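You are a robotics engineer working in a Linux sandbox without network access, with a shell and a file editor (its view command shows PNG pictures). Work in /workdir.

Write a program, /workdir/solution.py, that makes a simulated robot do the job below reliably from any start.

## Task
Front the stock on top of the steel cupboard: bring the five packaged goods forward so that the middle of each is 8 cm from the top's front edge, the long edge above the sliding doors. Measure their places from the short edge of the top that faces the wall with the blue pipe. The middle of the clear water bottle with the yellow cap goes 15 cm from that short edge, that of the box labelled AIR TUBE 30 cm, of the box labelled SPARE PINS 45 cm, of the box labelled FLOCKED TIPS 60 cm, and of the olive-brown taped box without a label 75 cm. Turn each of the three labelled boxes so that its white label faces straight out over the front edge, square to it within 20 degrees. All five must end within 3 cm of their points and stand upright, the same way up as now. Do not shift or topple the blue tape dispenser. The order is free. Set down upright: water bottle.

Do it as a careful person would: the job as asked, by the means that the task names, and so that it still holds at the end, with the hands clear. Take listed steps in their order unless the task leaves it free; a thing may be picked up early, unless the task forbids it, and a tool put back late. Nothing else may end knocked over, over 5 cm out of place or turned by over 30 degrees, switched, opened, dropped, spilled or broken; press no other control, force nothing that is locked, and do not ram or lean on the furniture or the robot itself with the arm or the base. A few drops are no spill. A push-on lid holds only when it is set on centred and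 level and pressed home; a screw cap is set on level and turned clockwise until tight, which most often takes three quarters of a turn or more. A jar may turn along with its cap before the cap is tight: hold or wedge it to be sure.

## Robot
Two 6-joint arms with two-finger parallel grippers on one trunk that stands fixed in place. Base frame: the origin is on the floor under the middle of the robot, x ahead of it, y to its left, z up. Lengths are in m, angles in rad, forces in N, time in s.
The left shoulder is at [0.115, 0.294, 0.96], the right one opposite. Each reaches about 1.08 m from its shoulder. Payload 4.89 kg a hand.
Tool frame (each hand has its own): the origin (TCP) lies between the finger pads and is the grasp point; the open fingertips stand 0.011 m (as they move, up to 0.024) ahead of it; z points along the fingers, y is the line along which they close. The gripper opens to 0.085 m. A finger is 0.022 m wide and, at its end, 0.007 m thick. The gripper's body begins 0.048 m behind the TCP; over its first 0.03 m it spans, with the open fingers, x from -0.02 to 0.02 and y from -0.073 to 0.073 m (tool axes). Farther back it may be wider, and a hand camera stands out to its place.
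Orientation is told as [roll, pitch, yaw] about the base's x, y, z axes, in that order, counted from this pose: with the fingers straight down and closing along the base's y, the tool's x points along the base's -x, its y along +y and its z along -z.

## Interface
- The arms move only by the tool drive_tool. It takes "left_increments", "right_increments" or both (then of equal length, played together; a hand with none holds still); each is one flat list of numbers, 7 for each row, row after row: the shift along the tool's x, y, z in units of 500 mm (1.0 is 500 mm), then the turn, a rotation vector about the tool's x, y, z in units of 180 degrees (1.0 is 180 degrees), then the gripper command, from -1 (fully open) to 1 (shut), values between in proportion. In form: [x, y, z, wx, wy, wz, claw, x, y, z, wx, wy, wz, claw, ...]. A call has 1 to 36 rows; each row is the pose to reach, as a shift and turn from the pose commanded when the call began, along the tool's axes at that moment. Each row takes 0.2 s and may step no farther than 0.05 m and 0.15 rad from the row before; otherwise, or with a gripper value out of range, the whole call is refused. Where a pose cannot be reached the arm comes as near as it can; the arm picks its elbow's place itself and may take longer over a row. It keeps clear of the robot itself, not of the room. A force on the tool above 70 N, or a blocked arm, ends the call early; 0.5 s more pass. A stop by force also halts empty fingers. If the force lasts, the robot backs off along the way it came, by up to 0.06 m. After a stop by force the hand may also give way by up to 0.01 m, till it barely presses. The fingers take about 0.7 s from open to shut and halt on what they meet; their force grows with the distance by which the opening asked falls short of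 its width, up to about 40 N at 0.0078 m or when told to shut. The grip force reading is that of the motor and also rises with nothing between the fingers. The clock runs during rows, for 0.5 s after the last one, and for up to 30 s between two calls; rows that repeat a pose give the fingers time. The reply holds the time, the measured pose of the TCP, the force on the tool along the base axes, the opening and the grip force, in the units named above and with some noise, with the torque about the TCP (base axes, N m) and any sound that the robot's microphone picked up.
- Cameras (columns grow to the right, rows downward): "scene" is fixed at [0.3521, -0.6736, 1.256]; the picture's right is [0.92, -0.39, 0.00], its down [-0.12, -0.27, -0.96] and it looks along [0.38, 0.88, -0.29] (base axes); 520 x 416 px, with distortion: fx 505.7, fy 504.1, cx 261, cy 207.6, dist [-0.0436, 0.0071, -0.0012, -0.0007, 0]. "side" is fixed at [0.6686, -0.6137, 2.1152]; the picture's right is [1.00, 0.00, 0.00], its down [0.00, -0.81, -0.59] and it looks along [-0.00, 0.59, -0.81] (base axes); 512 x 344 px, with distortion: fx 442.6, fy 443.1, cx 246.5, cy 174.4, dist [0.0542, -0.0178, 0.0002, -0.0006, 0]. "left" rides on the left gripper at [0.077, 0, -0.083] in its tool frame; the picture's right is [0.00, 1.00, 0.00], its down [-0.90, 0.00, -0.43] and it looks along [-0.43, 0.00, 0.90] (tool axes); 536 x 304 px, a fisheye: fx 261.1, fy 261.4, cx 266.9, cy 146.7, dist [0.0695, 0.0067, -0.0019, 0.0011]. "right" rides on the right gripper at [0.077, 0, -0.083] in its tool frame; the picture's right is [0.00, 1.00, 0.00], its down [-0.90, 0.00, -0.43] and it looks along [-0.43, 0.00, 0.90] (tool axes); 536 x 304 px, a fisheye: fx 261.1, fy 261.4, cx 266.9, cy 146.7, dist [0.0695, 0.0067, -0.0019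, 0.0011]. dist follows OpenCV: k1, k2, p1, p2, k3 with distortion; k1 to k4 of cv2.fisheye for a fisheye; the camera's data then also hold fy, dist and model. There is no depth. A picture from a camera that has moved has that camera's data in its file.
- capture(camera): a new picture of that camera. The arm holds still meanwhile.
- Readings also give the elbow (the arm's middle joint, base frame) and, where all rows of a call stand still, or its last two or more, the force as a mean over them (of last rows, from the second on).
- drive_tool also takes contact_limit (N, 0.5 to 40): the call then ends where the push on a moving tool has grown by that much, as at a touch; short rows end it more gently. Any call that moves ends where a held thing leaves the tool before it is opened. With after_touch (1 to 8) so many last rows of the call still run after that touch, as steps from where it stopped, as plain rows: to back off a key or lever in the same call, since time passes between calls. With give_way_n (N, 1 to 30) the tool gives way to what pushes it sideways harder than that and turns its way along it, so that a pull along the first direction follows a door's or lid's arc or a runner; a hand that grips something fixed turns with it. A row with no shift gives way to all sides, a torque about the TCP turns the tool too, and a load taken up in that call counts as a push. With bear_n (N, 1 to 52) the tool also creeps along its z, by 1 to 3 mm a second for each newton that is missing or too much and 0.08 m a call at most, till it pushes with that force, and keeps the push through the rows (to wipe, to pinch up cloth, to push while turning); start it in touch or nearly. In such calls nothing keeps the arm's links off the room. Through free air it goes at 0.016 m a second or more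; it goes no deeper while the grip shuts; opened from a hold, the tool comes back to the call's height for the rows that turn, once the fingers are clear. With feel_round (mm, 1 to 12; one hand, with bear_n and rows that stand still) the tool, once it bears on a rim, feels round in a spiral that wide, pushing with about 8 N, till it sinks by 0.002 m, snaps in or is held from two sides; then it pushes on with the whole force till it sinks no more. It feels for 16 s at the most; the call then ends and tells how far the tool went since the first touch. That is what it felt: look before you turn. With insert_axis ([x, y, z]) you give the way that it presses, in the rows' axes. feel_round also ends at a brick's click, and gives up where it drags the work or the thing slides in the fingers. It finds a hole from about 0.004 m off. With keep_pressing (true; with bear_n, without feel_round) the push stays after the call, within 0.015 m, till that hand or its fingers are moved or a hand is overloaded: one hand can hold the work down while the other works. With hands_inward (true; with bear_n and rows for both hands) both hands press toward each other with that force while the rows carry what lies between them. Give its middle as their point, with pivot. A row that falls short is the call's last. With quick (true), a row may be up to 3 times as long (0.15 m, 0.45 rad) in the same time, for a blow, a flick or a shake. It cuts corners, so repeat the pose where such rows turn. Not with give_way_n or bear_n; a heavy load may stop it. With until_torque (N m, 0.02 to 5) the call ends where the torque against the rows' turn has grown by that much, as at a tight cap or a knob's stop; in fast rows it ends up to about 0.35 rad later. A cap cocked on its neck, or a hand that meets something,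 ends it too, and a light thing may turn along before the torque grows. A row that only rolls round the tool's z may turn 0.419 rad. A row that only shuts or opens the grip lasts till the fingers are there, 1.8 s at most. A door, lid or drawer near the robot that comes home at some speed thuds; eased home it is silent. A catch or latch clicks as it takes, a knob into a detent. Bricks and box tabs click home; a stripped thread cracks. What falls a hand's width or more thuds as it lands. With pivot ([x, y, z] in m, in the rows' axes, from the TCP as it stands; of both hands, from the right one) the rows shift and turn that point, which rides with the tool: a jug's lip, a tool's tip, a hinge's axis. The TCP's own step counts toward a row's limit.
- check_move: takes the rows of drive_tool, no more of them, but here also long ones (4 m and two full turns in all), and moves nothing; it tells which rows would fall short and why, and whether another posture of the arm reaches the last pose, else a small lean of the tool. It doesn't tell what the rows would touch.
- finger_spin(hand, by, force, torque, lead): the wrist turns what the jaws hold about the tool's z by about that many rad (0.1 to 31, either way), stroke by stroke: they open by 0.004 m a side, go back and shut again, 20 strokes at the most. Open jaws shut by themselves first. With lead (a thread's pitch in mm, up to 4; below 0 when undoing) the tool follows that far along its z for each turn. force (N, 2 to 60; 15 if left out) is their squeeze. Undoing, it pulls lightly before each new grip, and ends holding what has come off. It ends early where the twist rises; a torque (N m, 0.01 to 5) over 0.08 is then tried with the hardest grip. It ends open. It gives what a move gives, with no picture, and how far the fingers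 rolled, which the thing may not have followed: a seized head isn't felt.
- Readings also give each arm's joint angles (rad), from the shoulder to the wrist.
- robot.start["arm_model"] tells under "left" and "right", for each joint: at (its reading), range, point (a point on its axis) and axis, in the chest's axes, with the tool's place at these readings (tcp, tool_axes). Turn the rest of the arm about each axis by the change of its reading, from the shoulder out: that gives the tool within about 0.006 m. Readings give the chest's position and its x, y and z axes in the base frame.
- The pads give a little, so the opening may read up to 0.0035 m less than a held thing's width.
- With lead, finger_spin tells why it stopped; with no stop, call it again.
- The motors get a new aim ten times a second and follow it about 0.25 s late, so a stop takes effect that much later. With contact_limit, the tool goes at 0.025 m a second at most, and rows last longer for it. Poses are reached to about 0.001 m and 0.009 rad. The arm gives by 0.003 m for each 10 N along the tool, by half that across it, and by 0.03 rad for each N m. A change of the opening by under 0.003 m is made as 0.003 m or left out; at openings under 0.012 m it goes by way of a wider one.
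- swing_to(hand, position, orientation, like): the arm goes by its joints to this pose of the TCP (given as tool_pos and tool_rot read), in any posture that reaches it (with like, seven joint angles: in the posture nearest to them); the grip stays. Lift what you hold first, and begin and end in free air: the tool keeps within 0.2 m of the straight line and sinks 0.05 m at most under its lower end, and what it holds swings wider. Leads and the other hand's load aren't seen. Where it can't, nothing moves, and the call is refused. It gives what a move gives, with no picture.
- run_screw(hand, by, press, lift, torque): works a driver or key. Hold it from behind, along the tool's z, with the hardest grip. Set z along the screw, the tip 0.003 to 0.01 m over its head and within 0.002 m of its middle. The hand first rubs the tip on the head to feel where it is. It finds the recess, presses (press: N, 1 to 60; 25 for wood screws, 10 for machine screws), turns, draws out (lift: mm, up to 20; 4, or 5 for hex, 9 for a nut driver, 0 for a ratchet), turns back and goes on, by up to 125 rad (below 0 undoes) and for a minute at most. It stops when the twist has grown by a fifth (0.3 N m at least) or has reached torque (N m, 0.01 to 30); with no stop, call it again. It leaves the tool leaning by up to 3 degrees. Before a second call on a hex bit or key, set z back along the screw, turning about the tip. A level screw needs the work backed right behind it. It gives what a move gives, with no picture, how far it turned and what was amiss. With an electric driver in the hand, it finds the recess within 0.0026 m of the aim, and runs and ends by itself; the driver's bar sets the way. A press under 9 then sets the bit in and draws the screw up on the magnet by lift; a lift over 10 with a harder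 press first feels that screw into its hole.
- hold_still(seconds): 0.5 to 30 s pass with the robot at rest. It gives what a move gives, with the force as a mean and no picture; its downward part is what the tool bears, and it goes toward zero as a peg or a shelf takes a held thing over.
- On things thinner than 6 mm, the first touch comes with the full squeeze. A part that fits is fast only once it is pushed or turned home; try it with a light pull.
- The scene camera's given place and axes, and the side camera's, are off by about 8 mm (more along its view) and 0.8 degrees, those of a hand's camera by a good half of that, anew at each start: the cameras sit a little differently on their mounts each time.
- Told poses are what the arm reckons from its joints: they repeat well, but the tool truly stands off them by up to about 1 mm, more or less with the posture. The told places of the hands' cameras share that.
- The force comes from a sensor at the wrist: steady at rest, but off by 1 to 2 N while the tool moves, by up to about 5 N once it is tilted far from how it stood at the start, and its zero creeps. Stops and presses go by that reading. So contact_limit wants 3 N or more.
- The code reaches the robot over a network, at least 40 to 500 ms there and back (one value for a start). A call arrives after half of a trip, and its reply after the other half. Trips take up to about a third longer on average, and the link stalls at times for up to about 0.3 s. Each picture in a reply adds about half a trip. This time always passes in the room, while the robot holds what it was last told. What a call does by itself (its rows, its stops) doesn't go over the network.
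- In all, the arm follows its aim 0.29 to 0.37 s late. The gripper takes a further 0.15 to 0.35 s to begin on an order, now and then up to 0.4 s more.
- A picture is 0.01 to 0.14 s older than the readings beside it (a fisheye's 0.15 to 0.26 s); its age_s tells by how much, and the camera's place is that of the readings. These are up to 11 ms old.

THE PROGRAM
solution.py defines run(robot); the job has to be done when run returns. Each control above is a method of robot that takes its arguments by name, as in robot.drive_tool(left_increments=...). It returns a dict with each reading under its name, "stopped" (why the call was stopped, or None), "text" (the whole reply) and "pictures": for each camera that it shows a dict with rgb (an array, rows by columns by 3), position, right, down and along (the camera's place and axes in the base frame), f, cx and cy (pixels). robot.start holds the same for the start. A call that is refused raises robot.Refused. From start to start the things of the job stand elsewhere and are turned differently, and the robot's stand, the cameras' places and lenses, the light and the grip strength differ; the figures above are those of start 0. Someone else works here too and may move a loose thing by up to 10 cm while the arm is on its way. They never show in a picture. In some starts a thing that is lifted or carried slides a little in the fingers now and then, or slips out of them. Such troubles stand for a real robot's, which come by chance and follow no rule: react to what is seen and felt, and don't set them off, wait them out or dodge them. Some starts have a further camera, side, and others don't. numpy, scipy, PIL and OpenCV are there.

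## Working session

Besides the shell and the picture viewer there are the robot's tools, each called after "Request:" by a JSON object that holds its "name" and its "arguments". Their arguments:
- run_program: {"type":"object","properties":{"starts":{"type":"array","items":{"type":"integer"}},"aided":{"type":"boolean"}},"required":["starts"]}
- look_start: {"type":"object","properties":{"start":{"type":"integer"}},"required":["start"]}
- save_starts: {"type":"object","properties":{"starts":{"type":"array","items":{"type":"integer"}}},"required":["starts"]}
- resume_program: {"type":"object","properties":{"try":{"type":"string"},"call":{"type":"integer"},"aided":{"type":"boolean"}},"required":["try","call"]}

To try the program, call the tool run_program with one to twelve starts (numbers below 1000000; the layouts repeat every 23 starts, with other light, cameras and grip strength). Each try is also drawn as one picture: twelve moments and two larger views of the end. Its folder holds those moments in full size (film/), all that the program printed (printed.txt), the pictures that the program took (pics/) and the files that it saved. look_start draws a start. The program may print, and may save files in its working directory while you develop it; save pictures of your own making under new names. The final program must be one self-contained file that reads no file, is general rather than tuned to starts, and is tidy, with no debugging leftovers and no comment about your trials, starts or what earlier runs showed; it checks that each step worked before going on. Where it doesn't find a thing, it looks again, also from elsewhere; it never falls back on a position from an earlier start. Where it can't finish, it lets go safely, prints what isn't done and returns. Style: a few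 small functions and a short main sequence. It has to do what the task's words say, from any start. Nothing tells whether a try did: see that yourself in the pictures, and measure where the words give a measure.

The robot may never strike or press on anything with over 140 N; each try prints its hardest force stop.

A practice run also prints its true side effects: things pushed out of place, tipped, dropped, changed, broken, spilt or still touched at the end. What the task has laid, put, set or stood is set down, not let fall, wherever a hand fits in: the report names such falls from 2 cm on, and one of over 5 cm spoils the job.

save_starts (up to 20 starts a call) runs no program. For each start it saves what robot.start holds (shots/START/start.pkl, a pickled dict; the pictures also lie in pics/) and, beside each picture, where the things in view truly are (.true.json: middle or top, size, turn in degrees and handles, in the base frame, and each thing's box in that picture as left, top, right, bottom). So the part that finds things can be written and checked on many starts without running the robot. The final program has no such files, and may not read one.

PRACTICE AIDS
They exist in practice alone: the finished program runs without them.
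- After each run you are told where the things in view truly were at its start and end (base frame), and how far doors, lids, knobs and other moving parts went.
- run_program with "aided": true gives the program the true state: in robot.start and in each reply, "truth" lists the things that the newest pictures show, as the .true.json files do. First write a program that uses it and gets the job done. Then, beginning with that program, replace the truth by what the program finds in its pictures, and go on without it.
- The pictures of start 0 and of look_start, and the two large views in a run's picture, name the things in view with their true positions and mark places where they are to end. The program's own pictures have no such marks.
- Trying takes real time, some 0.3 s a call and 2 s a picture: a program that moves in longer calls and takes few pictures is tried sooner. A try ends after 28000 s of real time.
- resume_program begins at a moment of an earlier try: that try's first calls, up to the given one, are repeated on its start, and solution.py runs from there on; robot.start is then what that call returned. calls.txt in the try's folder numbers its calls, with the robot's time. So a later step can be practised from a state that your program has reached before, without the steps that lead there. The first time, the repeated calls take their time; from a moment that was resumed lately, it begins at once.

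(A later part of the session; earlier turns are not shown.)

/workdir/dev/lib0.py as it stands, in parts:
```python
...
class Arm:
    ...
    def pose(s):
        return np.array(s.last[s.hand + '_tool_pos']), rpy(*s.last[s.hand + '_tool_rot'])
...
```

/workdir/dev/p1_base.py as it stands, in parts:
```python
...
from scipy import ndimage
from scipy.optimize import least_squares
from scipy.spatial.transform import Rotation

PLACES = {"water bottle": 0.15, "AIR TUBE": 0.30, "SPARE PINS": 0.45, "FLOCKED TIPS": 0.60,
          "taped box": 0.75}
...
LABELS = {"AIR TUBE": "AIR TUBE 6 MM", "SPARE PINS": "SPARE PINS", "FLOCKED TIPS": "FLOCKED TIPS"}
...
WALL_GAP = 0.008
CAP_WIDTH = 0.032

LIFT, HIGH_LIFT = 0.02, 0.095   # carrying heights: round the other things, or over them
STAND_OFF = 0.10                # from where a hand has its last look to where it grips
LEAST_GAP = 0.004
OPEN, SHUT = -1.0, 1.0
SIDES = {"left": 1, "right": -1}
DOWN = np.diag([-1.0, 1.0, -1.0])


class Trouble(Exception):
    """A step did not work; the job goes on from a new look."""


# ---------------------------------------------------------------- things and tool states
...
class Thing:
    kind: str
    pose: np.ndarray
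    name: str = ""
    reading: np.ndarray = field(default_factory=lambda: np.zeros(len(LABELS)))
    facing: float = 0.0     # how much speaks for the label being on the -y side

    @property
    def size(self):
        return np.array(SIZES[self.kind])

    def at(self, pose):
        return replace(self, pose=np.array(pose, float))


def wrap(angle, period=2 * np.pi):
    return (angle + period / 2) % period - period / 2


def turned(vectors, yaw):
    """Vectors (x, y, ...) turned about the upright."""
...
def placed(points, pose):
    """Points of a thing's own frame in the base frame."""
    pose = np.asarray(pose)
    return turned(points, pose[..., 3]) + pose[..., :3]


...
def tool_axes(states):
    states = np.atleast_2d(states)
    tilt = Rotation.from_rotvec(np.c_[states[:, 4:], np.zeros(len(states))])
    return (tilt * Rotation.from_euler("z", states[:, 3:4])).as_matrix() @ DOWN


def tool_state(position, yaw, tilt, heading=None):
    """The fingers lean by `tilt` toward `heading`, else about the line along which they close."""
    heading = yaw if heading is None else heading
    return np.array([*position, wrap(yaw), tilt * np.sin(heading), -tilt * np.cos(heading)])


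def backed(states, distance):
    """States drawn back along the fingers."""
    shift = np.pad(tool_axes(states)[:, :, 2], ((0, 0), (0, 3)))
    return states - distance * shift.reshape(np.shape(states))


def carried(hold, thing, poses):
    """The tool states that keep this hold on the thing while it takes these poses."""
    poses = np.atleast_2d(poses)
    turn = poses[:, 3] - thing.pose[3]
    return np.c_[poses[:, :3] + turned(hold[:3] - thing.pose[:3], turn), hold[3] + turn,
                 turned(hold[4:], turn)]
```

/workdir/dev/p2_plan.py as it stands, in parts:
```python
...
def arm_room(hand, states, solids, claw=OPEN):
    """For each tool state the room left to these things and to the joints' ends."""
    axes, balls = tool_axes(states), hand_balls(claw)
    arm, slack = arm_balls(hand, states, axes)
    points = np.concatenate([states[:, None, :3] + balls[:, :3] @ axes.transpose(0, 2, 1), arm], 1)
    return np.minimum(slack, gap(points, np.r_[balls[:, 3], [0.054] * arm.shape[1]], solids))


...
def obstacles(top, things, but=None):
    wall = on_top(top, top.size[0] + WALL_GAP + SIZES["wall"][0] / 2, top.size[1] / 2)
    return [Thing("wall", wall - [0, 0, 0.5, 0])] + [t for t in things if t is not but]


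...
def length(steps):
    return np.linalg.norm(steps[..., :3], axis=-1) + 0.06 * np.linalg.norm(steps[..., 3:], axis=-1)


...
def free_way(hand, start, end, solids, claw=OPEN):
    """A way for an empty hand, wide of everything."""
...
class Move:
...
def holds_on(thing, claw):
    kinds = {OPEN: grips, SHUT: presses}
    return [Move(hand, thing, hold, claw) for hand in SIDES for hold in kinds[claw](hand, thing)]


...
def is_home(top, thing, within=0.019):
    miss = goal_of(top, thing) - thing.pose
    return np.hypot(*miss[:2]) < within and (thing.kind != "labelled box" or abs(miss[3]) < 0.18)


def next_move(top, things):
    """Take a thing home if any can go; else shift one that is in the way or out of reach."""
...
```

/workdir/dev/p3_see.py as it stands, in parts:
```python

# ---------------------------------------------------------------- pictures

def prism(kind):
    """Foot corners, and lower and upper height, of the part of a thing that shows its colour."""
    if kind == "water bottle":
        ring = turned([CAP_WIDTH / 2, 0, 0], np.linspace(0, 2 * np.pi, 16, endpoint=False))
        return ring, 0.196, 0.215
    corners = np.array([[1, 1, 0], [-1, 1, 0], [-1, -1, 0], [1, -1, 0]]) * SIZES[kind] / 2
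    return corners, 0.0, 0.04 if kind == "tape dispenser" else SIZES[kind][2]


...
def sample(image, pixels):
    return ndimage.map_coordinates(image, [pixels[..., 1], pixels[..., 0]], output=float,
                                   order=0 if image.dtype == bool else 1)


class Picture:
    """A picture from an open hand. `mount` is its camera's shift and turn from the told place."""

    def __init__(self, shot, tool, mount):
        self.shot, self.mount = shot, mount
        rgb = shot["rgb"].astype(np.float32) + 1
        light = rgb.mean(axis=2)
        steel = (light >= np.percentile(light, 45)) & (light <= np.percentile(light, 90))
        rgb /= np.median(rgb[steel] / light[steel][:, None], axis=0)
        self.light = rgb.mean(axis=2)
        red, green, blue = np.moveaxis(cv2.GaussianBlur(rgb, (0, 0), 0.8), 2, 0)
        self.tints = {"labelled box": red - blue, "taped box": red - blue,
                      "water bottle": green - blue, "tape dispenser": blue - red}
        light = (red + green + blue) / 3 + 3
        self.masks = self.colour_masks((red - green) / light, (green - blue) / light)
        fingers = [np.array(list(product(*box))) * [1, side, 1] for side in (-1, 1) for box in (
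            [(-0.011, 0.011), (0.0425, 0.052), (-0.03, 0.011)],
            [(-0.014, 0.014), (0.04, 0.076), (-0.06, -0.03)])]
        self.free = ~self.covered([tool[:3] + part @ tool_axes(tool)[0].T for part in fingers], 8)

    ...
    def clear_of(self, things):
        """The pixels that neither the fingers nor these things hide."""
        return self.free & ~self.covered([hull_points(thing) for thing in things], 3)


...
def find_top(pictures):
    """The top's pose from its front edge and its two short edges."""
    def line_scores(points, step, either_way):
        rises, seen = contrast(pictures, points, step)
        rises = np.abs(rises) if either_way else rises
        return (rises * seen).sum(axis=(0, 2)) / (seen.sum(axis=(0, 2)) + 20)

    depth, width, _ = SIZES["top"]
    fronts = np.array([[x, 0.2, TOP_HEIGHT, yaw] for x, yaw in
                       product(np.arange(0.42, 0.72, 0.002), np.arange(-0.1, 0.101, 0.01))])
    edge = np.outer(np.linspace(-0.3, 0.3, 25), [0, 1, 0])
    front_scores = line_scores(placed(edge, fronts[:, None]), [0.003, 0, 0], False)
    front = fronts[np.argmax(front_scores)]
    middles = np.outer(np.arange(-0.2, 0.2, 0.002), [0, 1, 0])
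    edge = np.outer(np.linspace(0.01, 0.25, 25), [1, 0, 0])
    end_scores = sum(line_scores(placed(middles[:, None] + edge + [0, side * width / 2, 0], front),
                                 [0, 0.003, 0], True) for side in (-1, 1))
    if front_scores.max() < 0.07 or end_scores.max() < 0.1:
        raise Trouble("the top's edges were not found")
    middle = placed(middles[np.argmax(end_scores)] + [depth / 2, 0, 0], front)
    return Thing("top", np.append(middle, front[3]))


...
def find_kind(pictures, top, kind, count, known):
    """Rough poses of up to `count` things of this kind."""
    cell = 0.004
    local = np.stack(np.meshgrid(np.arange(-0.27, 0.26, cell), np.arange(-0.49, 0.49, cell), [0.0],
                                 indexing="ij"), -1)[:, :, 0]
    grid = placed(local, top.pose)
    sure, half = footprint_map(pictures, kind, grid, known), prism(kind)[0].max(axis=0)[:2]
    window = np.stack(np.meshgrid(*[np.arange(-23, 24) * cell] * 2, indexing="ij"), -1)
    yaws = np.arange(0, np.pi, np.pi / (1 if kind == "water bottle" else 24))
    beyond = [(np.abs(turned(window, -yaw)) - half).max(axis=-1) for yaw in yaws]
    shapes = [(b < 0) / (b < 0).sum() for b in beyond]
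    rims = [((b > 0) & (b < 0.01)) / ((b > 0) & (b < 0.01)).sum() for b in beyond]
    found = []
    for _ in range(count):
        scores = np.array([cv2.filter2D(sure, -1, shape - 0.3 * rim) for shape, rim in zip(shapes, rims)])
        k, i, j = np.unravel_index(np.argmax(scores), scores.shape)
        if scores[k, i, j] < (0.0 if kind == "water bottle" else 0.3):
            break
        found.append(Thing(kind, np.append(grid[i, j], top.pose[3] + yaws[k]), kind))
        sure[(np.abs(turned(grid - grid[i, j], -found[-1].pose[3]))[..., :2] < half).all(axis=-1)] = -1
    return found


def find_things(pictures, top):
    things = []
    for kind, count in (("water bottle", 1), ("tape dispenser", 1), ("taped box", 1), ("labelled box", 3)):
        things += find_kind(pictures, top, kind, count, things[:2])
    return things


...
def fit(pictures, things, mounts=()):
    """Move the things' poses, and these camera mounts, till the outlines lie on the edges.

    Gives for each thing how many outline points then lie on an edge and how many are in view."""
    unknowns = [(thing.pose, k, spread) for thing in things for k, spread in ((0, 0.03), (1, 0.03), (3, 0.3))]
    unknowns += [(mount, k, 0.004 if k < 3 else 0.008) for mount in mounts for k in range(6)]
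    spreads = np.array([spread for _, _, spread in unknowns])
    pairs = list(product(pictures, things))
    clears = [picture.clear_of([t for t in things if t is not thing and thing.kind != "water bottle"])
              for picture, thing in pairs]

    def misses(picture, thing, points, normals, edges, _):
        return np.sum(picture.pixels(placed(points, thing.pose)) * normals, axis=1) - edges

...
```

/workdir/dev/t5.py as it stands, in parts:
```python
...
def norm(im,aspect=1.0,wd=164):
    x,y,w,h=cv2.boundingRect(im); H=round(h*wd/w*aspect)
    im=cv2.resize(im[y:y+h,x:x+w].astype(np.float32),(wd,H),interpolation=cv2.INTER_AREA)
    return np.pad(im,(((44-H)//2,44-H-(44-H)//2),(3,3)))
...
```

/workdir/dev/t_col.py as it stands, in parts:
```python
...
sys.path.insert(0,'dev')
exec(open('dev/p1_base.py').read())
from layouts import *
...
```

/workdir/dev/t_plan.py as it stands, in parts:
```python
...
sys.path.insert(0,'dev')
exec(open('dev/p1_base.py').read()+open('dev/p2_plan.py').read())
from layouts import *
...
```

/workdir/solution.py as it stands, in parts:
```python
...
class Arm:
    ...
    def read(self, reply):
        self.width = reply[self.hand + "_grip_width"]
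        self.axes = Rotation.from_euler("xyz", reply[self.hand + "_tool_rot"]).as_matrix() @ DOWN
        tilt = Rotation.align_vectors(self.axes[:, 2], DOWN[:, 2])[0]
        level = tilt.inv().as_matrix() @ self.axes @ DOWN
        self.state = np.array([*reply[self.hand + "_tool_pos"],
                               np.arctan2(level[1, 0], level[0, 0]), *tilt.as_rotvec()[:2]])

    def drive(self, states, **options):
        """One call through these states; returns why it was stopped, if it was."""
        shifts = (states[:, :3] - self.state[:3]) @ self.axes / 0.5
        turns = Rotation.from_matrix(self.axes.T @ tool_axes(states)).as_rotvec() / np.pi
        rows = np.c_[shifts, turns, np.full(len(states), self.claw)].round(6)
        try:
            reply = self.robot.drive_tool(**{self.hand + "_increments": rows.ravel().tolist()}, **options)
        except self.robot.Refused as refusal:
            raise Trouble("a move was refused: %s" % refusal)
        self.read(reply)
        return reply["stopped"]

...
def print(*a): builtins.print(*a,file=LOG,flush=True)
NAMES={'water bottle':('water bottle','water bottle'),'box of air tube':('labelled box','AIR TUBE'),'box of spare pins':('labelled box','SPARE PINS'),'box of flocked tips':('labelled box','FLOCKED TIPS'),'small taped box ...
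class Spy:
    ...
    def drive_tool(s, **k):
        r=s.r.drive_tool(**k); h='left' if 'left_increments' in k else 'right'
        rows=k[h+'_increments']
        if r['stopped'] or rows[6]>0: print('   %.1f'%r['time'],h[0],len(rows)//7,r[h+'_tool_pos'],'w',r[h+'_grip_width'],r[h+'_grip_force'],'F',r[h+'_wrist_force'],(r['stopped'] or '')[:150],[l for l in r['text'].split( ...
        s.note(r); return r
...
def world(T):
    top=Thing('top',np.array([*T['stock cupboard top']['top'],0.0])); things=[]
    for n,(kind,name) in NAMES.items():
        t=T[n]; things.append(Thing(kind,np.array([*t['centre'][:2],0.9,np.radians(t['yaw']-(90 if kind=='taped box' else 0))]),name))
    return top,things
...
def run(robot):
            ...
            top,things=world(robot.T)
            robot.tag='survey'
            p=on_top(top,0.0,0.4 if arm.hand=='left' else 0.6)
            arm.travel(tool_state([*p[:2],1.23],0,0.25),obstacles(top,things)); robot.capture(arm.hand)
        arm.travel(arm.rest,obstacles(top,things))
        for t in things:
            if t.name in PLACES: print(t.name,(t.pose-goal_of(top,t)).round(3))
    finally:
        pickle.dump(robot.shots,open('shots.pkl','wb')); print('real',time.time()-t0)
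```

```bash
cd /workdir; export OMP_NUM_THREADS=1 OPENBLAS_NUM_THREADS=1; mkdir -p dev/old; cp dev/p*.py dev/old/; python - <<'E'
def sub(path, pairs):
    s=open(path).read()
    for a,b in pairs:
        assert a in s,(path,a)
        s=s.replace(a,b)
    open(path,'w').write(s)
sub('dev/p1_base.py',[
('from scipy.optimize import least_squares\n',''),
('''CAP_WIDTH = 0.032
''','''BEVEL = 0.004
CAP_WIDTH = 0.032
TEXT_WIDTH = 0.082
'''),
('''STAND_OFF = 0.10                # from where a hand has its last look to where it grips
''','''STAND_OFF = 0.10                # the last, straight part of a hand's way to its hold
'''),
('''OPEN, SHUT = -1.0, 1.0
''','''OPEN, SHUT = 0.085, 0.0
BOX_SQUEEZE, CAP_SQUEEZE = 0.0042, 0.008    # so much less than the width is asked; cartons dent
'''),
('''DOWN = np.diag([-1.0, 1.0, -1.0])
''','''DOWN = np.diag([-1.0, 1.0, -1.0])
VIEWS = {   # x, y, z, yaw, tilt
    "left": [(0.60, 0.20, 1.32, 0.0, 0.35), (0.58, 0.46, 1.29, -0.4, 0.35), (0.70, 0.56, 1.28, -1.4, 0.3),
             (0.43, 0.34, 1.26, 0.0, 0.5), (0.55, 0.00, 1.28, 0.4, 0.45), (0.70, 0.14, 1.26, 1.4, 0.15)],
    "right": [(0.55, 0.15, 1.29, 0.0, 0.4), (0.57, -0.10, 1.30, 0.3, 0.3), (0.70, -0.26, 1.30, 1.4, 0.35),
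              (0.43, 0.02, 1.26, 0.0, 0.5), (0.68, 0.06, 1.26, -1.4, 0.1)]}
'''),
('''    facing: float = 0.0     # how much speaks for the label being on the -y side
''','''    facing: float = 0.0     # how much speaks for the label being on the -y side
    failed_holds: list = field(default_factory=list)
'''),
])
sub('dev/p2_plan.py',[
('''    return [Move(hand, thing, hold, claw) for hand in SIDES for hold in kinds[claw](hand, thing)]''',
'''    return [Move(hand, thing, hold, claw) for hand in SIDES for hold in kinds[claw](hand, thing)
            if all(length(hold - failed) > 0.008 for failed in thing.failed_holds)]'''),
])
sub('dev/p3_see.py',[
('''    """A picture from an open hand. `mount` is its camera's shift and turn from the told place."""

    def __init__(self, shot, tool, mount):''','''    """A picture from a hand. `mount` is its camera's shift and turn from the told place."""

    def __init__(self, shot, tool, opening, mount):'''),
('''        fingers = [np.array(list(product(*box))) * [1, side, 1] for side in (-1, 1) for box in (
            [(-0.011, 0.011), (0.0425, 0.052), (-0.03, 0.011)],
            [(-0.014, 0.014), (0.04, 0.076), (-0.06, -0.03)])]
''','''        pad, tip = opening / 2, 0.024 - 0.15 * opening
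        fingers = [np.array(list(product(*box))) * [1, side, 1] for side in (-1, 1) for box in (
            [(-0.011, 0.011), (pad, pad + 0.0095), (tip - 0.041, tip)],
            [(-0.014, 0.014), (pad - 0.002, pad + 0.034), (-0.06, tip - 0.041)])]
'''),
('[depth / 2, 0, 0], front)','[depth / 2 - BEVEL, 0, 0], front)'),
('(0.0 if kind == "water bottle" else 0.3)','(0.03 if kind == "water bottle" else 0.3)'),
('''    unknowns = [(thing.pose, k, spread) for thing in things for k, spread in ((0, 0.03), (1, 0.03), (3, 0.3))]
''','''    unknowns = [(thing.pose, k, 0.03) for thing in things for k in (0, 1)]
    unknowns += [(thing.pose, 3, 0.3) for thing in things if thing.kind != "water bottle"]
'''),
])
open('dev/p3_see.py','a').write('''

# ---------------------------------------------------------------- reading the labels

def lettering(text, cell):
    """The text as it stands on a label, in cells of this size."""
    image = cv2.putText(np.zeros((120, 700), np.uint8), text, (10, 80), cv2.FONT_HERSHEY_DUPLEX,
                        2, 255, 5, cv2.LINE_AA)
    x, y, width, height = cv2.boundingRect(image)
    columns = round(TEXT_WIDTH / cell)
    rows = round(0.85 * columns * height / width)
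    image = cv2.resize(image[y:y + height, x:x + width].astype(np.float32), (columns, rows),
                       interpolation=cv2.INTER_AREA)
    return np.pad(image, ((22 - rows // 2, 22 - rows + rows // 2), (3, 3)))


def read_side(picture, box, side, clear):
    """Add what the picture shows of one long side of the box (-1 or 1) to what is known of it."""
    def strokes(image):
        return image - 0.6 * ndimage.gaussian_filter1d(image, 25, axis=1)

    cell = 0.0005
    down, right = np.mgrid[-32:33, -95:96] * cell
    face = np.stack([-side * right, np.full(right.shape, side * box.size[1] / 2), box.size[2] / 2 - down], -1)
    pixels = picture.pixels(placed(face, box.pose))
    steps = np.stack([pixels[32, 96] - pixels[32, 95], pixels[33, 95] - pixels[32, 95]], 1)
    if np.linalg.det(steps) < (270 * cell) ** 2 or sample(clear, pixels).mean() < 0.95:
        return
    light, tint = sample(picture.light, pixels), sample(picture.tints["labelled box"], pixels)
    white = np.median(tint / (light + 3)) < 0.25
    box.facing += -side if white else side
    if white:
        ink = strokes(-light - 0.6 * tint).astype(np.float32)
        blur = 0.7 * np.linalg.norm(np.linalg.inv(steps), axis=1)[::-1]
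        texts = [strokes(ndimage.gaussian_filter(lettering(text, cell), blur)) for text in LABELS.values()]
        scores = np.array([cv2.matchTemplate(ink, text, cv2.TM_CCOEFF_NORMED).max() for text in texts])
        box.reading = box.reading + (scores - scores.max()) * (scores.max() > 0.5)


def name_boxes(pictures, things):
    """Read the labels, name the boxes and set their yaws by them; tells whether all that is sure."""
    boxes = [thing for thing in things if thing.kind == "labelled box"]
    for picture, box, side in product(pictures, boxes, (-1, 1)):
        read_side(picture, box, side, picture.clear_of([t for t in things if t is not box]))
    orders = sorted(((sum(box.reading[k] for box, k in zip(boxes, order)), order)
                     for order in permutations(range(len(boxes)))), reverse=True)
    for box, k in zip(boxes, orders[0][1]):
        box.name = list(LABELS)[k]
        box.pose[3], box.facing = wrap(box.pose[3] + np.pi * (box.facing < 0)), abs(box.facing)
    return orders[0][0] - orders[1][0] > 0.4 and all(box.facing >= 1 for box in boxes)
''')
E
cat > dev/p4_act.py <<'E'


# ---------------------------------------------------------------- the arms

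def spaced(way, step):
    """The way in steps of at most this length, with a short rest at each of its corners."""
    points = []
    for start, end in zip(way, way[1:]):
        size = max(np.linalg.norm((end - start)[:3]) / step,
                   np.linalg.norm((end - start)[3:]) / min(0.12, 4 * step))
        points += [*np.linspace(start, end, int(size) + 2)[1:], end]
    return np.array(points)


class Arm:
    def __init__(self, robot, hand):
        self.robot, self.hand, self.claw, self.mount = robot, hand, OPEN, np.zeros(6)
        self.rest = tool_state([0.3, 0.48 * SIDES[hand], 1.26], 0.0, 0.0)
        self.read(robot.start)

    def read(self, reply):
        self.width = reply[self.hand + "_grip_width"]
        self.axes = Rotation.from_euler("xyz", reply[self.hand + "_tool_rot"]).as_matrix() @ DOWN
        tilt = Rotation.align_vectors(self.axes[:, 2], DOWN[:, 2])[0]
        level = tilt.inv().as_matrix() @ self.axes @ DOWN
        self.state = np.array([*reply[self.hand + "_tool_pos"],
                               np.arctan2(level[1, 0], level[0, 0]), *tilt.as_rotvec()[:2]])

    def look(self):
        shot = self.robot.capture(camera=self.hand)["pictures"][self.hand]
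        return Picture(shot, self.state, self.width, self.mount)

    def drive(self, states, **options):
        """One call through these states; returns why it was stopped, if it was."""
        shifts = (states[:, :3] - self.state[:3]) @ self.axes / 0.5
        turns = Rotation.from_matrix(self.axes.T @ tool_axes(states)).as_rotvec() / np.pi
        rows = np.c_[shifts, turns, np.full(len(states), 1 - 2 * self.claw / OPEN)].round(6)
        try:
            reply = self.robot.drive_tool(**{self.hand + "_increments": rows.ravel().tolist()}, **options)
        except self.robot.Refused as refusal:
            raise Trouble("a move was refused: %s" % refusal)
        self.read(reply)
        return reply["stopped"]

    def follow(self, states, **options):
        for part in np.array_split(states, -(-len(states) // 24)):
            stopped = self.drive(part, **options)
            if stopped or length(self.state - part[-1]) > 0.012:
                raise Trouble("the %s hand did not get there: %s" % (self.hand, stopped or "it fell short"))

    def travel(self, state, solids):
        if length(state - self.state) > 0.004:
            self.follow(spaced(free_way(self.hand, self.state, state, solids, self.claw), 0.04))

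    def feel_to(self, state, force):
        """Go slowly toward the state; tells whether the hand met something."""
        states = spaced([self.state, state], 0.0025)
        return any(self.drive(part, contact_limit=force)
                   for part in np.array_split(states, -(-len(states) // 36)))

    def set_claw(self, claw, within=0.002):
        """Ask for this opening and wait till the fingers are within so much of it."""
        self.claw = claw
        for _ in range(4):
            if abs(self.width - claw) < within:
                return
            self.drive(self.state[None])
        raise Trouble("the %s fingers did not move as asked" % self.hand)

    def holds(self):
        return self.width > self.claw + 0.0015


def carry(arm, move):
    """Grip the thing, carry it along its way and set it down, there or wherever the carry ends."""
    thing, bottle = move.thing, move.thing.kind == "water bottle"
    width, squeeze = (CAP_WIDTH, CAP_SQUEEZE) if bottle else (thing.size[1], BOX_SQUEEZE)
    try:
        arm.set_claw(width - squeeze, squeeze + 0.002)
        for way, step in (([thing.pose, move.way[0]], 0.01), (move.way, 0.012 if bottle else 0.02)):
            if not arm.holds():
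                raise Trouble("the %s is not in the grip" % thing.name)
            arm.follow(carried(move.hold, thing, spaced(way, step)))
    finally:
        thing.pose = carried_back(move.hold, thing, arm.state)
        if arm.holds():
            arm.feel_to(np.r_[arm.state[:2], move.hold[2] - 0.008, arm.state[3:]], 4)
        arm.set_claw(OPEN)


def draw_along(arm, move):
    """Press lightly on the top of the box and slide it along its way."""
    arm.follow(spaced([arm.state, move.hold + [0, 0, 0.015, 0, 0, 0]], 0.02))
    touched = arm.feel_to(move.hold - [0, 0, 0.01, 0, 0, 0], 4)
    if not touched or abs(arm.state[2] - move.hold[2]) > 0.01:
        raise Trouble("the fingertips did not find the top of the " + move.thing.name)
    for start, end in zip(move.way, move.way[1:]):
        way = [arm.state, arm.state + np.r_[(end - start)[:2], np.zeros(4)]]
        arm.follow(spaced([way[0]] * 2 + way[1:], 0.008), bear_n=7,
                   insert_axis=(arm.axes.T @ [0, 0, -1.0]).tolist())
        move.thing.pose = end.copy()
E
cat > dev/p5_job.py <<'E'


# ---------------------------------------------------------------- the job

def well_seen(thing, matched, in_view):
    least, share = {"water bottle": (30, 0.6), "tape dispenser": (60, 0.4)}.get(thing.kind, (80, 0.75))
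    return in_view >= least and matched >= share * in_view


def inherit(found, before):
    """Hand on what was known of each thing to the one of its kind that now stands nearest."""
    def way(order):
        return sum(np.inf if new.kind != old.kind else np.hypot(*(new.pose - old.pose)[:2])
                   for new, old in zip(found, order))

    for new, old in zip(found, min(permutations(before), key=way)):
        new.pose[3] = old.pose[3] + wrap(new.pose[3] - old.pose[3], np.pi)
        new.reading, new.facing, new.failed_holds = old.reading, old.facing, old.failed_holds


class Job:
    def __init__(self, robot):
        self.arms = {hand: Arm(robot, hand) for hand in SIDES}
        self.arm = self.arms["right"]
        self.top, self.things, self.pictures, self.labels_read = None, [], [], False

    def solids(self):
        return obstacles(self.top, self.things) if self.top else []

    def raise_arms(self):
        for arm in self.arms.values():
            arm.follow(spaced([arm.state, np.r_[arm.state[:2], arm.rest[2], arm.state[3:]], arm.rest], 0.04))

    def park(self):
        self.arm.travel(self.arm.rest, self.solids())

    def use(self, hand):
        """One arm works while the other rests."""
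        if hand != self.arm.hand:
            self.park()
            self.arm = self.arms[hand]

    def views(self, shift):
        """Pictures from one place after another, first by the hand that is at work."""
        for hand in sorted(SIDES, key=lambda hand: hand != self.arm.hand):
            self.use(hand)
            for *position, yaw, tilt in VIEWS[hand]:
                self.arm.travel(tool_state(np.add(position, shift), yaw, tilt), self.solids())
                self.arm.set_claw(OPEN)
                yield self.arm.look()

    def refine(self):
        return fit(self.pictures, self.things, [arm.mount for arm in self.arms.values()])

    def recognise(self, pictures, mounts=()):
        """The six things, if these pictures show each of them well."""
        found = find_things(pictures, self.top)
        support = fit(pictures, found, mounts)
        if len(found) == 6 and all(well_seen(thing, *support[thing]) for thing in found):
            inherit(found, self.things)
            self.labels_read = name_boxes(pictures, found)
            return found

    def survey(self):
        """Find everything anew, with as many pictures as that takes; at first with all of them."""
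        for shift in ([0, 0, 0], [-0.03, 0.04, 0.02], [-0.02, -0.04, 0]):
            pictures, found = [], None
            if not self.things:
                pictures = list(self.views(shift))
                self.top = find_top(pictures)
                found = self.recognise(pictures, [arm.mount for arm in self.arms.values()])
                self.top = find_top(pictures)
            else:
                for picture in self.views(shift):
                    pictures.append(picture)
                    found = self.recognise(pictures) if len(pictures) > 1 else None
                    if found and self.labels_read:
                        break
            if found:
                self.things, self.pictures = found, pictures
                return
        raise Trouble("not every thing was found standing on the top")

    def glance(self, move):
        """Check that everything in view is still in its place, and aim the hold better."""
        picture, seen = self.arm.look(), [thing.at(thing.pose) for thing in self.things]
        support = fit([picture], seen)
        for thing, now in zip(self.things, seen):
            matched, in_view = support[now]
            if in_view > 12 and (matched < 0.3 * in_view or length(now.pose - thing.pose) > 0.025):
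                raise Trouble("the %s has moved" % thing.name)
        before = move.thing.at(move.thing.pose)
        self.pictures.append(picture)
        self.refine()
        move.hold = carried(move.hold, before, move.thing.pose)[0]
        move.way[0] += move.thing.pose - before.pose

    def make(self, move):
        """One move, with looks on the way in; the hand ends drawn back, whatever happens."""
        self.use(move.hand)
        arm = self.arm
        arm.set_claw(move.claw)
        arm.travel(backed(move.hold, STAND_OFF), self.solids())
        self.glance(move)
        try:
            arm.follow(spaced([arm.state, backed(move.hold, 0.05)], 0.02))
            self.glance(move)
            if move.claw == SHUT:
                return draw_along(arm, move)
            arm.follow(spaced([arm.state, backed(move.hold, 0.05)], 0.02))
            if arm.feel_to(move.hold, 6):
                move.thing.failed_holds.append(move.hold)
                raise Trouble("the fingers met something on their way to the " + move.thing.name)
            self.glance(move)
            carry(arm, move)
        finally:
            arm.follow(spaced([arm.state, backed(arm.state, STAND_OFF)], 0.025))

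    def not_done(self):
        home = [thing.name for thing in self.things if thing.name in PLACES and is_home(self.top, thing, 0.025)]
        return [name for name in PLACES if name not in home or (name in LABELS and not self.labels_read)]


def run(robot):
    job = Job(robot)
    try:
        job.raise_arms()
        job.survey()
        for _ in range(20):
            move = next_move(job.top, job.things)
            if move is None:
                break
            try:
                job.make(move)
            except Trouble as trouble:
                print("Looking again: %s." % trouble)
            job.survey()
        job.park()
    except Trouble as trouble:
        print("Stopped: %s." % trouble)
    left = job.not_done()
    print("Not known to be in place: %s." % ", ".join(left) if left else "All five goods are fronted.")
E
python - <<'E'
s=open('/workdir/dev/p1_base.py').read()
s+='''

def carried_back(hold, thing, state):
    """Where the held thing stands when it is set down from this tool state."""
    turn = wrap(state[3] - hold[3])
    return np.r_[state[:2] + turned((thing.pose - hold[:4])[:2], turn), thing.pose[2], thing.pose[3] + turn]
'''
open('/workdir/dev/p1_base.py','w').write(s)
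E
cat > dev/spy.py <<'E'


import pickle, time, builtins, traceback
LOG=open('log.txt','w')
def log(*a): builtins.print(*a,file=LOG,flush=True)
def print(*a): log('PRINT',*a); builtins.print(*a)
np.set_printoptions(precision=3,suppress=True,linewidth=200)
NAMES={'water bottle':'water bottle','box of air tube':'AIR TUBE','box of spare pins':'SPARE PINS','box of flocked tips':'FLOCKED TIPS','small taped box':'taped box','tape dispenser':'tape dispenser'}
class Spy:
    def __init__(s, robot): s.r=robot; s.start=robot.start; s.Refused=robot.Refused; s.shots=[]; s.T={}; s.note(robot.start); s.tag=''; s.n=0
    def note(s, r):
        for t in r.get('truth') or []:
            if t['name'] not in NAMES and 'top' not in t and t['name']!='lid': continue
            o=s.T.get(t['name'])
            if o and 'centre' in t and (np.linalg.norm(np.subtract(t['centre'],o['centre']))>0.004 or t['tilt']>3) and t['name']!='lid': log('   truth:',t['name'],o['centre'],o['yaw'],'->',t['centre'],t['yaw'],'tilt',t['tilt'])
            s.T[t['name']]=t
    def drive_tool(s, **k):
        r=s.r.drive_tool(**k); h='left' if 'left_increments' in k else 'right'; s.n+=1
        rows=k[h+'_increments']; snd=[l for l in r['text'].split('\n') if 'sound' in l or 'heard' in l]
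        if r['stopped'] or rows[6]>-1 or snd: log('   #%d %.1f'%(s.n,r['time']),h[0],len(rows)//7,'claw %.4f'%((1-rows[6])*0.0425),r[h+'_tool_pos'],'w',r[h+'_grip_width'],r[h+'_grip_force'],'F',r[h+'_wrist_force'],(r['stopped'] or '')[:150],snd or '')
        s.note(r); return r
    def capture(s, camera):
        r=s.r.capture(camera=camera); s.note(r); s.n+=1; a=s.job.arms[camera]
        s.shots.append(dict(cam=camera,pic=r['pictures'][camera],truth=dict(s.T),tag=s.tag,state=a.state.copy(),width=a.width,mount=a.mount.copy(),n=s.n,things=[(t.kind,t.name,t.pose.copy()) for t in s.job.things])); return r
def report(job, things):
    out=[]
    for t in things:
        n=[k for k,v in NAMES.items() if v==t.name]; T=SPY.T.get(n[0]) if n else None
        if T: out.append('%s %.1f,%.1f,%.0f'%(t.name[:7],*((t.pose[:2]-T['centre'][:2])*1000),0 if t.kind=='water bottle' else np.degrees(wrap(t.pose[3]-np.radians(T['yaw']-(90 if t.kind=='taped box' else 0)),2*np.pi if t.kind=='labelled box' else np.pi))))
        else: out.append('%s %.3f,%.3f,%.0f'%(t.name[:7],*t.pose[:2],np.degrees(t.pose[3])))
    return ' | '.join(out)
_Job=Job
class Job(_Job):
    def __init__(s, robot): super().__init__(robot); robot.job=s
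    def survey(s):
        SPY.tag='survey %d'%SPY.n; n=len(SPY.shots); first=not s.things; super().survey()
        log('SURVEY #%d'%SPY.n,len(SPY.shots)-n,'pics',report(s,s.things),'read',s.labels_read)
        if first: log('  top',s.top.pose,SPY.T.get('stock cupboard top',{}).get('top'),[a.mount*1000 for a in s.arms.values()],[(t.name,t.reading,t.facing) for t in s.things if t.kind=='labelled box'])
    def glance(s, move):
        SPY.tag='glance '+move.thing.name; super().glance(move); log('  glance',report(s,[move.thing]))
    def make(s, move):
        log('MOVE #%d'%SPY.n,move.hand,move.thing.name,move.claw,move.hold,move.way.round(3).tolist(),'cpu %.0f'%time.process_time()); super().make(move)
_ws=well_seen
def well_seen(thing,m,n):
    ok=_ws(thing,m,n)
    if not ok: log('     weak',thing.kind,thing.pose,m,n)
    return ok
_run=run
def run(robot):
    global SPY
    SPY=Spy(robot); t0=time.time()
    try: _run(SPY)
    except Exception: log(traceback.format_exc()); raise
    finally: pickle.dump(SPY.shots,open('shots.pkl','wb')); log('real',time.time()-t0,'calls',SPY.n,'pics',len(SPY.shots))
E
cat > dev/build.sh <<'E'
cd /workdir
cat dev/p1_base.py dev/p2_plan.py dev/p3_see.py dev/p4_act.py dev/p5_job.py > solution.py
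[ "$1" = spy ] && cat dev/spy.py >> solution.py
python -m py_compile solution.py && wc -l solution.py
E
sh dev/build.sh spy
cat > dev/t7.py <<'E'
import sys,pickle,glob; sys.path.insert(0,'dev')
exec(''.join(open(f'dev/{p}.py').read() for p in ('p1_base','p2_plan','p3_see','p4_act','p5_job')))
for h in VIEWS:
  for sh in ([0,0,0],[-0.03,0.04,0.02],[-0.02,-0.04,0]):
    S=np.array([tool_state(np.add(v[:3],sh),*v[3:]) for v in VIEWS[h]]); top=Thing('top',np.array([0.766,0.2,0.9,0]))
    print(h,arm_room(h,S,obstacles(top,[])).round(3),[len(free_way(h,a,b,[])) for a,b in zip(S,S[1:])])
P=np.array([[*pickle.load(open(f,'rb'))[h+'_tool_pos'],*pickle.load(open(f,'rb'))[h+'_tool_rot']] for f in glob.glob('shots/*/start.pkl') for h in ('left','right')]).reshape(-1,12)
print(P.min(0),P.max(0))
E
python dev/t7.py
```

```text
1023 solution.py
left [0.264 0.366 0.053 0.555 0.198 0.015] [2, 2, 2, 2, 3]
left [0.281 0.349 0.04  0.585 0.238 0.054] [2, 2, 2, 2, 2]
left [0.261 0.395 0.098 0.575 0.168 0.012] [2, 2, 2, 2, 3]Traceback (most recent call last):
  File "/workdir/dev/t7.py", line 6, in <module>
    print(h,arm_room(h,S,obstacles(top,[])).round(3),[len(free_way(h,a,b,[])) for a,b in zip(S,S[1:])])
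                                                          ~~~~~~~~^^^^^^^^^^
  File "<string>", line 268, in free_way
Trouble: no free way for the right hand
```

```bash
cd /workdir; export OMP_NUM_THREADS=1 OPENBLAS_NUM_THREADS=1; python - <<'E'
s=open('dev/p1_base.py').read()
i=s.index('VIEWS = {'); j=s.index('class Trouble')
s=s[:i]+'''VIEWS = {   # x, y, z, yaw, tilt
    "left": [(0.60, 0.20, 1.32, 0.0, 0.35), (0.58, 0.46, 1.29, -0.4, 0.35), (0.68, 0.56, 1.27, -1.3, 0.3),
             (0.43, 0.34, 1.26, 0.0, 0.5), (0.55, 0.00, 1.28, 0.4, 0.45), (0.66, 0.16, 1.26, 1.3, 0.15)],
    "right": [(0.53, 0.11, 1.27, 0.0, 0.42), (0.57, -0.10, 1.30, 0.3, 0.3), (0.68, -0.26, 1.29, 1.3, 0.35),
              (0.43, 0.02, 1.26, 0.0, 0.5), (0.62, -0.05, 1.25, -1.2, 0.1)]}


'''+s[j:]
open('dev/p1_base.py','w').write(s)
s=open('dev/p5_job.py').read()
s=s.replace('([0, 0, 0], [-0.03, 0.04, 0.02], [-0.02, -0.04, 0])','([0, 0, 0], [-0.04, 0.03, 0], [-0.02, -0.04, 0])')
open('dev/p5_job.py','w').write(s)
E
sed -i 's/\[-0.03,0.04,0.02\]/[-0.04,0.03,0]/' dev/t7.py; python dev/t7.py; wc -l dev/p*.py
```

```text
left [0.264 0.366 0.108 0.555 0.198 0.089] [2, 2, 2, 2, 2]
left [0.321 0.397 0.141 0.595 0.266 0.16 ] [2, 2, 2, 2, 2]
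left [0.261 0.395 0.153 0.575 0.168 0.086] [2, 2, 2, 2, 2]
right [0.155 0.252 0.152 0.384 0.075] [2, 2, 2, 2]
right [0.148 0.27  0.2   0.369 0.094] [2, 2, 2, 2]
right [0.221 0.3   0.18  0.443 0.133] [2, 2, 2, 2]
[ 0.3041  0.3025  1.1401 -0.004  -0.002  -0.004   0.3809 -0.1445  1.1389
 -0.004  -0.002  -0.003 ] [0.6114 0.7142 1.2456 0.002  0.002  0.007  0.5411 0.0296 1.2454 0.002
 0.002  0.003 ]
  130 dev/p1_base.py
  290 dev/p2_plan.py
  306 dev/p3_see.py
  101 dev/p4_act.py
  142 dev/p5_job.py
  969 total
```

```bash
cd /workdir; sh dev/build.sh spy
```

```text
1023 solution.py
```

Request:
{"name": "run_program", "arguments": {"starts": [2,3,5,6,21,1], "aided": true}}

```text
start 2: the program ran to its end; ended at 537 s after 300 calls; force stops 0; side effects: none; picture: runs/009_start2/film.png
truly, at the start (base frame, m): water bottle middle [0.76, 0.422, 1.006], turned 13.0 degrees; stock cupboard top top [0.766, 0.2, 0.9], turned -90.0 degrees; box of air tube middle [0.893, 0.479, 0.93], turned -125.0 degrees; box of spare pins middle [0.804, 0.291, 0.93], turned -55.0 degrees; box of flocked tips middle [0.804, 0.035, 0.93], turned -120.0 degrees; small taped box middle [0.918, 0.155, 0.925], turned 0.0 degrees; tape dispenser middle [0.918, -0.083, 0.936], turned -7.0 degrees; lid middle [0.76, 0.422, 1.11], turned 13.0 degrees
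truly, at the end (base frame, m): water bottle middle [0.76, 0.422, 1.006], turned 13.0 degrees; stock cupboard top top [0.766, 0.2, 0.9], turned -90.0 degrees; box of air tube middle [0.893, 0.479, 0.93], turned -125.0 degrees; box of spare pins middle [0.804, 0.291, 0.93], turned -55.0 degrees; box of flocked tips middle [0.804, 0.035, 0.93], turned -120.0 degrees; small taped box middle [0.918, 0.155, 0.925], turned 0.0 degrees; tape dispenser middle [0.918, -0.083, 0.936], turned -7.0 degrees
Looking again: the tape dispenser has moved.
Looking again: the tape dispenser has moved.
Looking again: the tape dispenser has moved.
Looking again: the tape dispenser has moved.
Looking again: the tape dispenser has moved.
Looking again: the tape dispenser has moved.
Looking again: the tape dispenser has moved.
Looking again: the tape dispenser has moved.
Looking again: the tape dispenser has moved.
Looking again: the tape dispenser has moved.
Looking again: the tape dispenser has moved.
Looking again: the tape dispenser has moved.
Looking again: the tape dispenser has moved.
Looking again: the tape dispenser has moved.
Looking again: the tape dispenser has moved.
Looking again: the tape dispenser has moved.
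Looking again: the tape dispenser has moved.
Looking again: the tape dispenser has moved.
Looking again: the tape dispenser has moved.
Looking again: the tape dispenser has moved.
Not known to be in place: water bottle, AIR TUBE, SPARE PINS, FLOCKED TIPS, taped box.

start 3: the program ran to its end; ended at 461 s after 254 calls; force stops 0; side effects: none; picture: runs/009_start3/film.png
truly, at the start (base frame, m): water bottle middle [0.868, 0.522, 1.006], turned 70.0 degrees; stock cupboard top top [0.766, 0.2, 0.9], turned -90.0 degrees; box of air tube middle [0.754, 0.456, 0.93], turned -125.0 degrees; box of spare pins middle [0.769, 0.211, 0.93], turned -55.0 degrees; box of flocked tips middle [0.733, -0.071, 0.93], turned -120.0 degrees; small taped box middle [0.94, 0.207, 0.925], turned 0.0 degrees; tape dispenser middle [0.838, -0.109, 0.936], turned -86.0 degrees
truly, at the end (base frame, m): water bottle middle [0.619, 0.498, 1.006], turned 70.0 degrees; stock cupboard top top [0.766, 0.2, 0.9], turned -90.0 degrees; box of air tube middle [0.622, 0.349, 0.93], turned -90.0 degrees; box of spare pins middle [0.621, 0.201, 0.93], turned -90.0 degrees; box of flocked tips middle [0.733, -0.071, 0.93], turned -120.0 degrees; small taped box middle [0.875, 0.229, 0.925], turned 0.0 degrees; tape dispenser middle [0.838, -0.109, 0.936], turned -86.0 degrees; lid middle [0.619, 0.498, 1.11], turned 70.0 degrees
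truly, parts that move: left stock cupboard sliding door slides from 0 (shut) to 290 (open) mm: 0 at the start, 0 to 0 on the way, 0 at the end
Looking again: the tape dispenser has moved.
Looking again: the tape dispenser has moved.
Looking again: the tape dispenser has moved.
Looking again: the tape dispenser has moved.
Looking again: the tape dispenser has moved.
Looking again: the tape dispenser has moved.
Looking again: the tape dispenser has moved.
Looking again: the tape dispenser has moved.
Looking again: the tape dispenser has moved.
Looking again: the tape dispenser has moved.
Looking again: the tape dispenser has moved.
Looking again: the tape dispenser has moved.
Looking again: the tape dispenser has moved.
Looking again: the tape dispenser has moved.
Looking again: the tape dispenser has moved.
Looking again: the tape dispenser has moved.
Not known to be in place: FLOCKED TIPS, taped box.

start 5: the program ran to its end; ended at 56 s after 25 calls; force stops 0; side effects: none; picture: runs/009_start5/film.png
truly, at the start (base frame, m): water bottle middle [0.813, 0.595, 1.006], turned 42.0 degrees; stock cupboard top top [0.766, 0.2, 0.9], turned -90.0 degrees; box of air tube middle [0.905, 0.452, 0.93], turned -125.0 degrees; box of spare pins middle [0.796, 0.298, 0.93], turned -55.0 degrees; box of flocked tips middle [0.722, -0.079, 0.93], turned -120.0 degrees; small taped box middle [0.938, 0.314, 0.925], turned 0.0 degrees; tape dispenser middle [0.914, -0.045, 0.936], turned 1.0 degrees; lid middle [0.813, 0.595, 1.11], turned 42.0 degrees
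truly, at the end (base frame, m): water bottle middle [0.813, 0.595, 1.006], turned 42.0 degrees; stock cupboard top top [0.766, 0.2, 0.9], turned -90.0 degrees; box of air tube middle [0.905, 0.452, 0.93], turned -125.0 degrees; box of spare pins middle [0.796, 0.298, 0.93], turned -55.0 degrees; box of flocked tips middle [0.722, -0.079, 0.93], turned -120.0 degrees; small taped box middle [0.938, 0.314, 0.925], turned 0.0 degrees; tape dispenser middle [0.914, -0.045, 0.936], turned 1.0 degrees
Stopped: the top's edges were not found.
Not known to be in place: water bottle, AIR TUBE, SPARE PINS, FLOCKED TIPS, taped box.

start 6: the program ran to its end; ended at 53 s after 25 calls; force stops 0; side effects: none; picture: runs/009_start6/film.png
truly, at the start (base frame, m): water bottle middle [0.815, 0.467, 1.006], turned -63.0 degrees; stock cupboard top top [0.766, 0.25, 0.9], turned -90.0 degrees; box of air tube middle [0.622, 0.28, 0.93], turned -125.0 degrees; box of spare pins middle [0.841, 0.279, 0.93], turned -55.0 degrees; box of flocked tips middle [0.854, -0.039, 0.93], turned -120.0 degrees; small taped box middle [0.954, 0.175, 0.925], turned 0.0 degrees; tape dispenser middle [0.8, -0.162, 0.936], turned 10.0 degrees; lid middle [0.815, 0.467, 1.11], turned -63.0 degrees
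truly, at the end (base frame, m): water bottle middle [0.815, 0.467, 1.006], turned -63.0 degrees; stock cupboard top top [0.766, 0.25, 0.9], turned -90.0 degrees; box of air tube middle [0.622, 0.28, 0.93], turned -125.0 degrees; box of spare pins middle [0.841, 0.279, 0.93], turned -55.0 degrees; box of flocked tips middle [0.854, -0.039, 0.93], turned -120.0 degrees; small taped box middle [0.954, 0.175, 0.925], turned 0.0 degrees; tape dispenser middle [0.8, -0.162, 0.936], turned 10.0 degrees; lid middle [0.815, 0.467, 1.11], turned -63.0 degrees
Stopped: the top's edges were not found.
Not known to be in place: water bottle, AIR TUBE, SPARE PINS, FLOCKED TIPS, taped box.

start 21: the program ran to its end; ended at 503 s after 228 calls; force stops 0; side effects: none; picture: runs/009_start21/film.png
truly, at the start (base frame, m): water bottle middle [0.699, 0.395, 1.006], turned 43.0 degrees; box of air tube middle [0.833, 0.41, 0.93], turned -125.0 degrees; box of spare pins middle [0.991, 0.373, 0.93], turned -55.0 degrees; box of flocked tips middle [0.735, -0.081, 0.93], turned -120.0 degrees; small taped box middle [0.793, 0.204, 0.925], turned 0.0 degrees; tape dispenser middle [0.959, -0.187, 0.936], turned -133.0 degrees; lid middle [0.699, 0.395, 1.11], turned 43.0 degrees
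truly, at the end (base frame, m): water bottle middle [0.669, 0.502, 1.006], turned 42.0 degrees; stock cupboard top top [0.816, 0.2, 0.9], turned -90.0 degrees; box of air tube middle [0.671, 0.356, 0.93], turned -91.0 degrees; box of spare pins middle [0.895, 0.296, 0.93], turned -56.0 degrees; box of flocked tips middle [0.67, 0.052, 0.93], turned -90.0 degrees; small taped box middle [0.67, -0.098, 0.925], turned 0.0 degrees; tape dispenser middle [0.959, -0.187, 0.936], turned -133.0 degrees; lid middle [0.669, 0.502, 1.11], turned 42.0 degrees
truly, parts that move: right stock cupboard sliding door slides from 0 (shut) to 290 (open) mm: 0 at the start, 0 to 0 on the way, 0 at the end; left stock cupboard sliding door slides from 0 (shut) to 290 (open) mm: 0 at the start, 0 to 0 on the way, 0 at the end
Looking again: the FLOCKED TIPS has moved.
Looking again: the FLOCKED TIPS has moved.
Looking again: the FLOCKED TIPS has moved.
Looking again: the FLOCKED TIPS has moved.
Looking again: the FLOCKED TIPS has moved.
Looking again: the FLOCKED TIPS has moved.
Looking again: the FLOCKED TIPS has moved.
Looking again: the FLOCKED TIPS has moved.
Looking again: the FLOCKED TIPS has moved.
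Looking again: the FLOCKED TIPS has moved.
Looking again: the FLOCKED TIPS has moved.
Looking again: the FLOCKED TIPS has moved.
Looking again: the FLOCKED TIPS has moved.
Looking again: the FLOCKED TIPS has moved.
Not known to be in place: SPARE PINS.

start 1: the program ran to its end; ended at 1407 s after 603 calls; force stops 0; side effects: none; picture: runs/009_start1/film.png
truly, at the start (base frame, m): water bottle middle [0.628, 0.364, 1.006], turned -70.0 degrees; stock cupboard top top [0.816, 0.15, 0.9], turned -90.0 degrees; box of air tube middle [0.828, 0.403, 0.93], turned -125.0 degrees; box of spare pins middle [0.806, 0.157, 0.93], turned -55.0 degrees; box of flocked tips middle [0.994, -0.073, 0.93], turned -120.0 degrees; small taped box middle [0.998, 0.118, 0.925], turned 0.0 degrees; tape dispenser middle [0.887, -0.105, 0.936], turned -92.0 degrees; lid middle [0.628, 0.364, 1.11], turned -70.0 degrees
truly, at the end (base frame, m): water bottle middle [0.671, 0.45, 1.006], turned -69.0 degrees; stock cupboard top top [0.816, 0.15, 0.9], turned -90.0 degrees; box of air tube middle [0.67, 0.3, 0.93], turned -90.0 degrees; box of spare pins middle [0.669, 0.151, 0.93], turned -90.0 degrees; box of flocked tips middle [0.994, -0.073, 0.93], turned -120.0 degrees; small taped box middle [0.866, 0.148, 0.925], turned -2.0 degrees; tape dispenser middle [0.887, -0.105, 0.936], turned -92.0 degrees; lid middle [0.671, 0.45, 1.11], turned -69.0 degrees
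truly, parts that move: left stock cupboard sliding door slides from 0 (shut) to 290 (open) mm: 0 at the start, 0 to 0 on the way, 0 at the end
Looking again: the AIR TUBE has moved.
Looking again: the AIR TUBE has moved.
Looking again: the AIR TUBE has moved.
Looking again: the AIR TUBE has moved.
Looking again: the AIR TUBE has moved.
Looking again: the AIR TUBE has moved.
Looking again: the AIR TUBE has moved.
Looking again: the AIR TUBE has moved.
Looking again: the AIR TUBE has moved.
Looking again: the AIR TUBE has moved.
Looking again: the AIR TUBE has moved.
Looking again: the AIR TUBE has moved.
Looking again: the AIR TUBE has moved.
Looking again: the AIR TUBE has moved.
Looking again: the AIR TUBE has moved.
Looking again: the AIR TUBE has moved.
Not known to be in place: AIR TUBE, SPARE PINS, FLOCKED TIPS, taped box.
```

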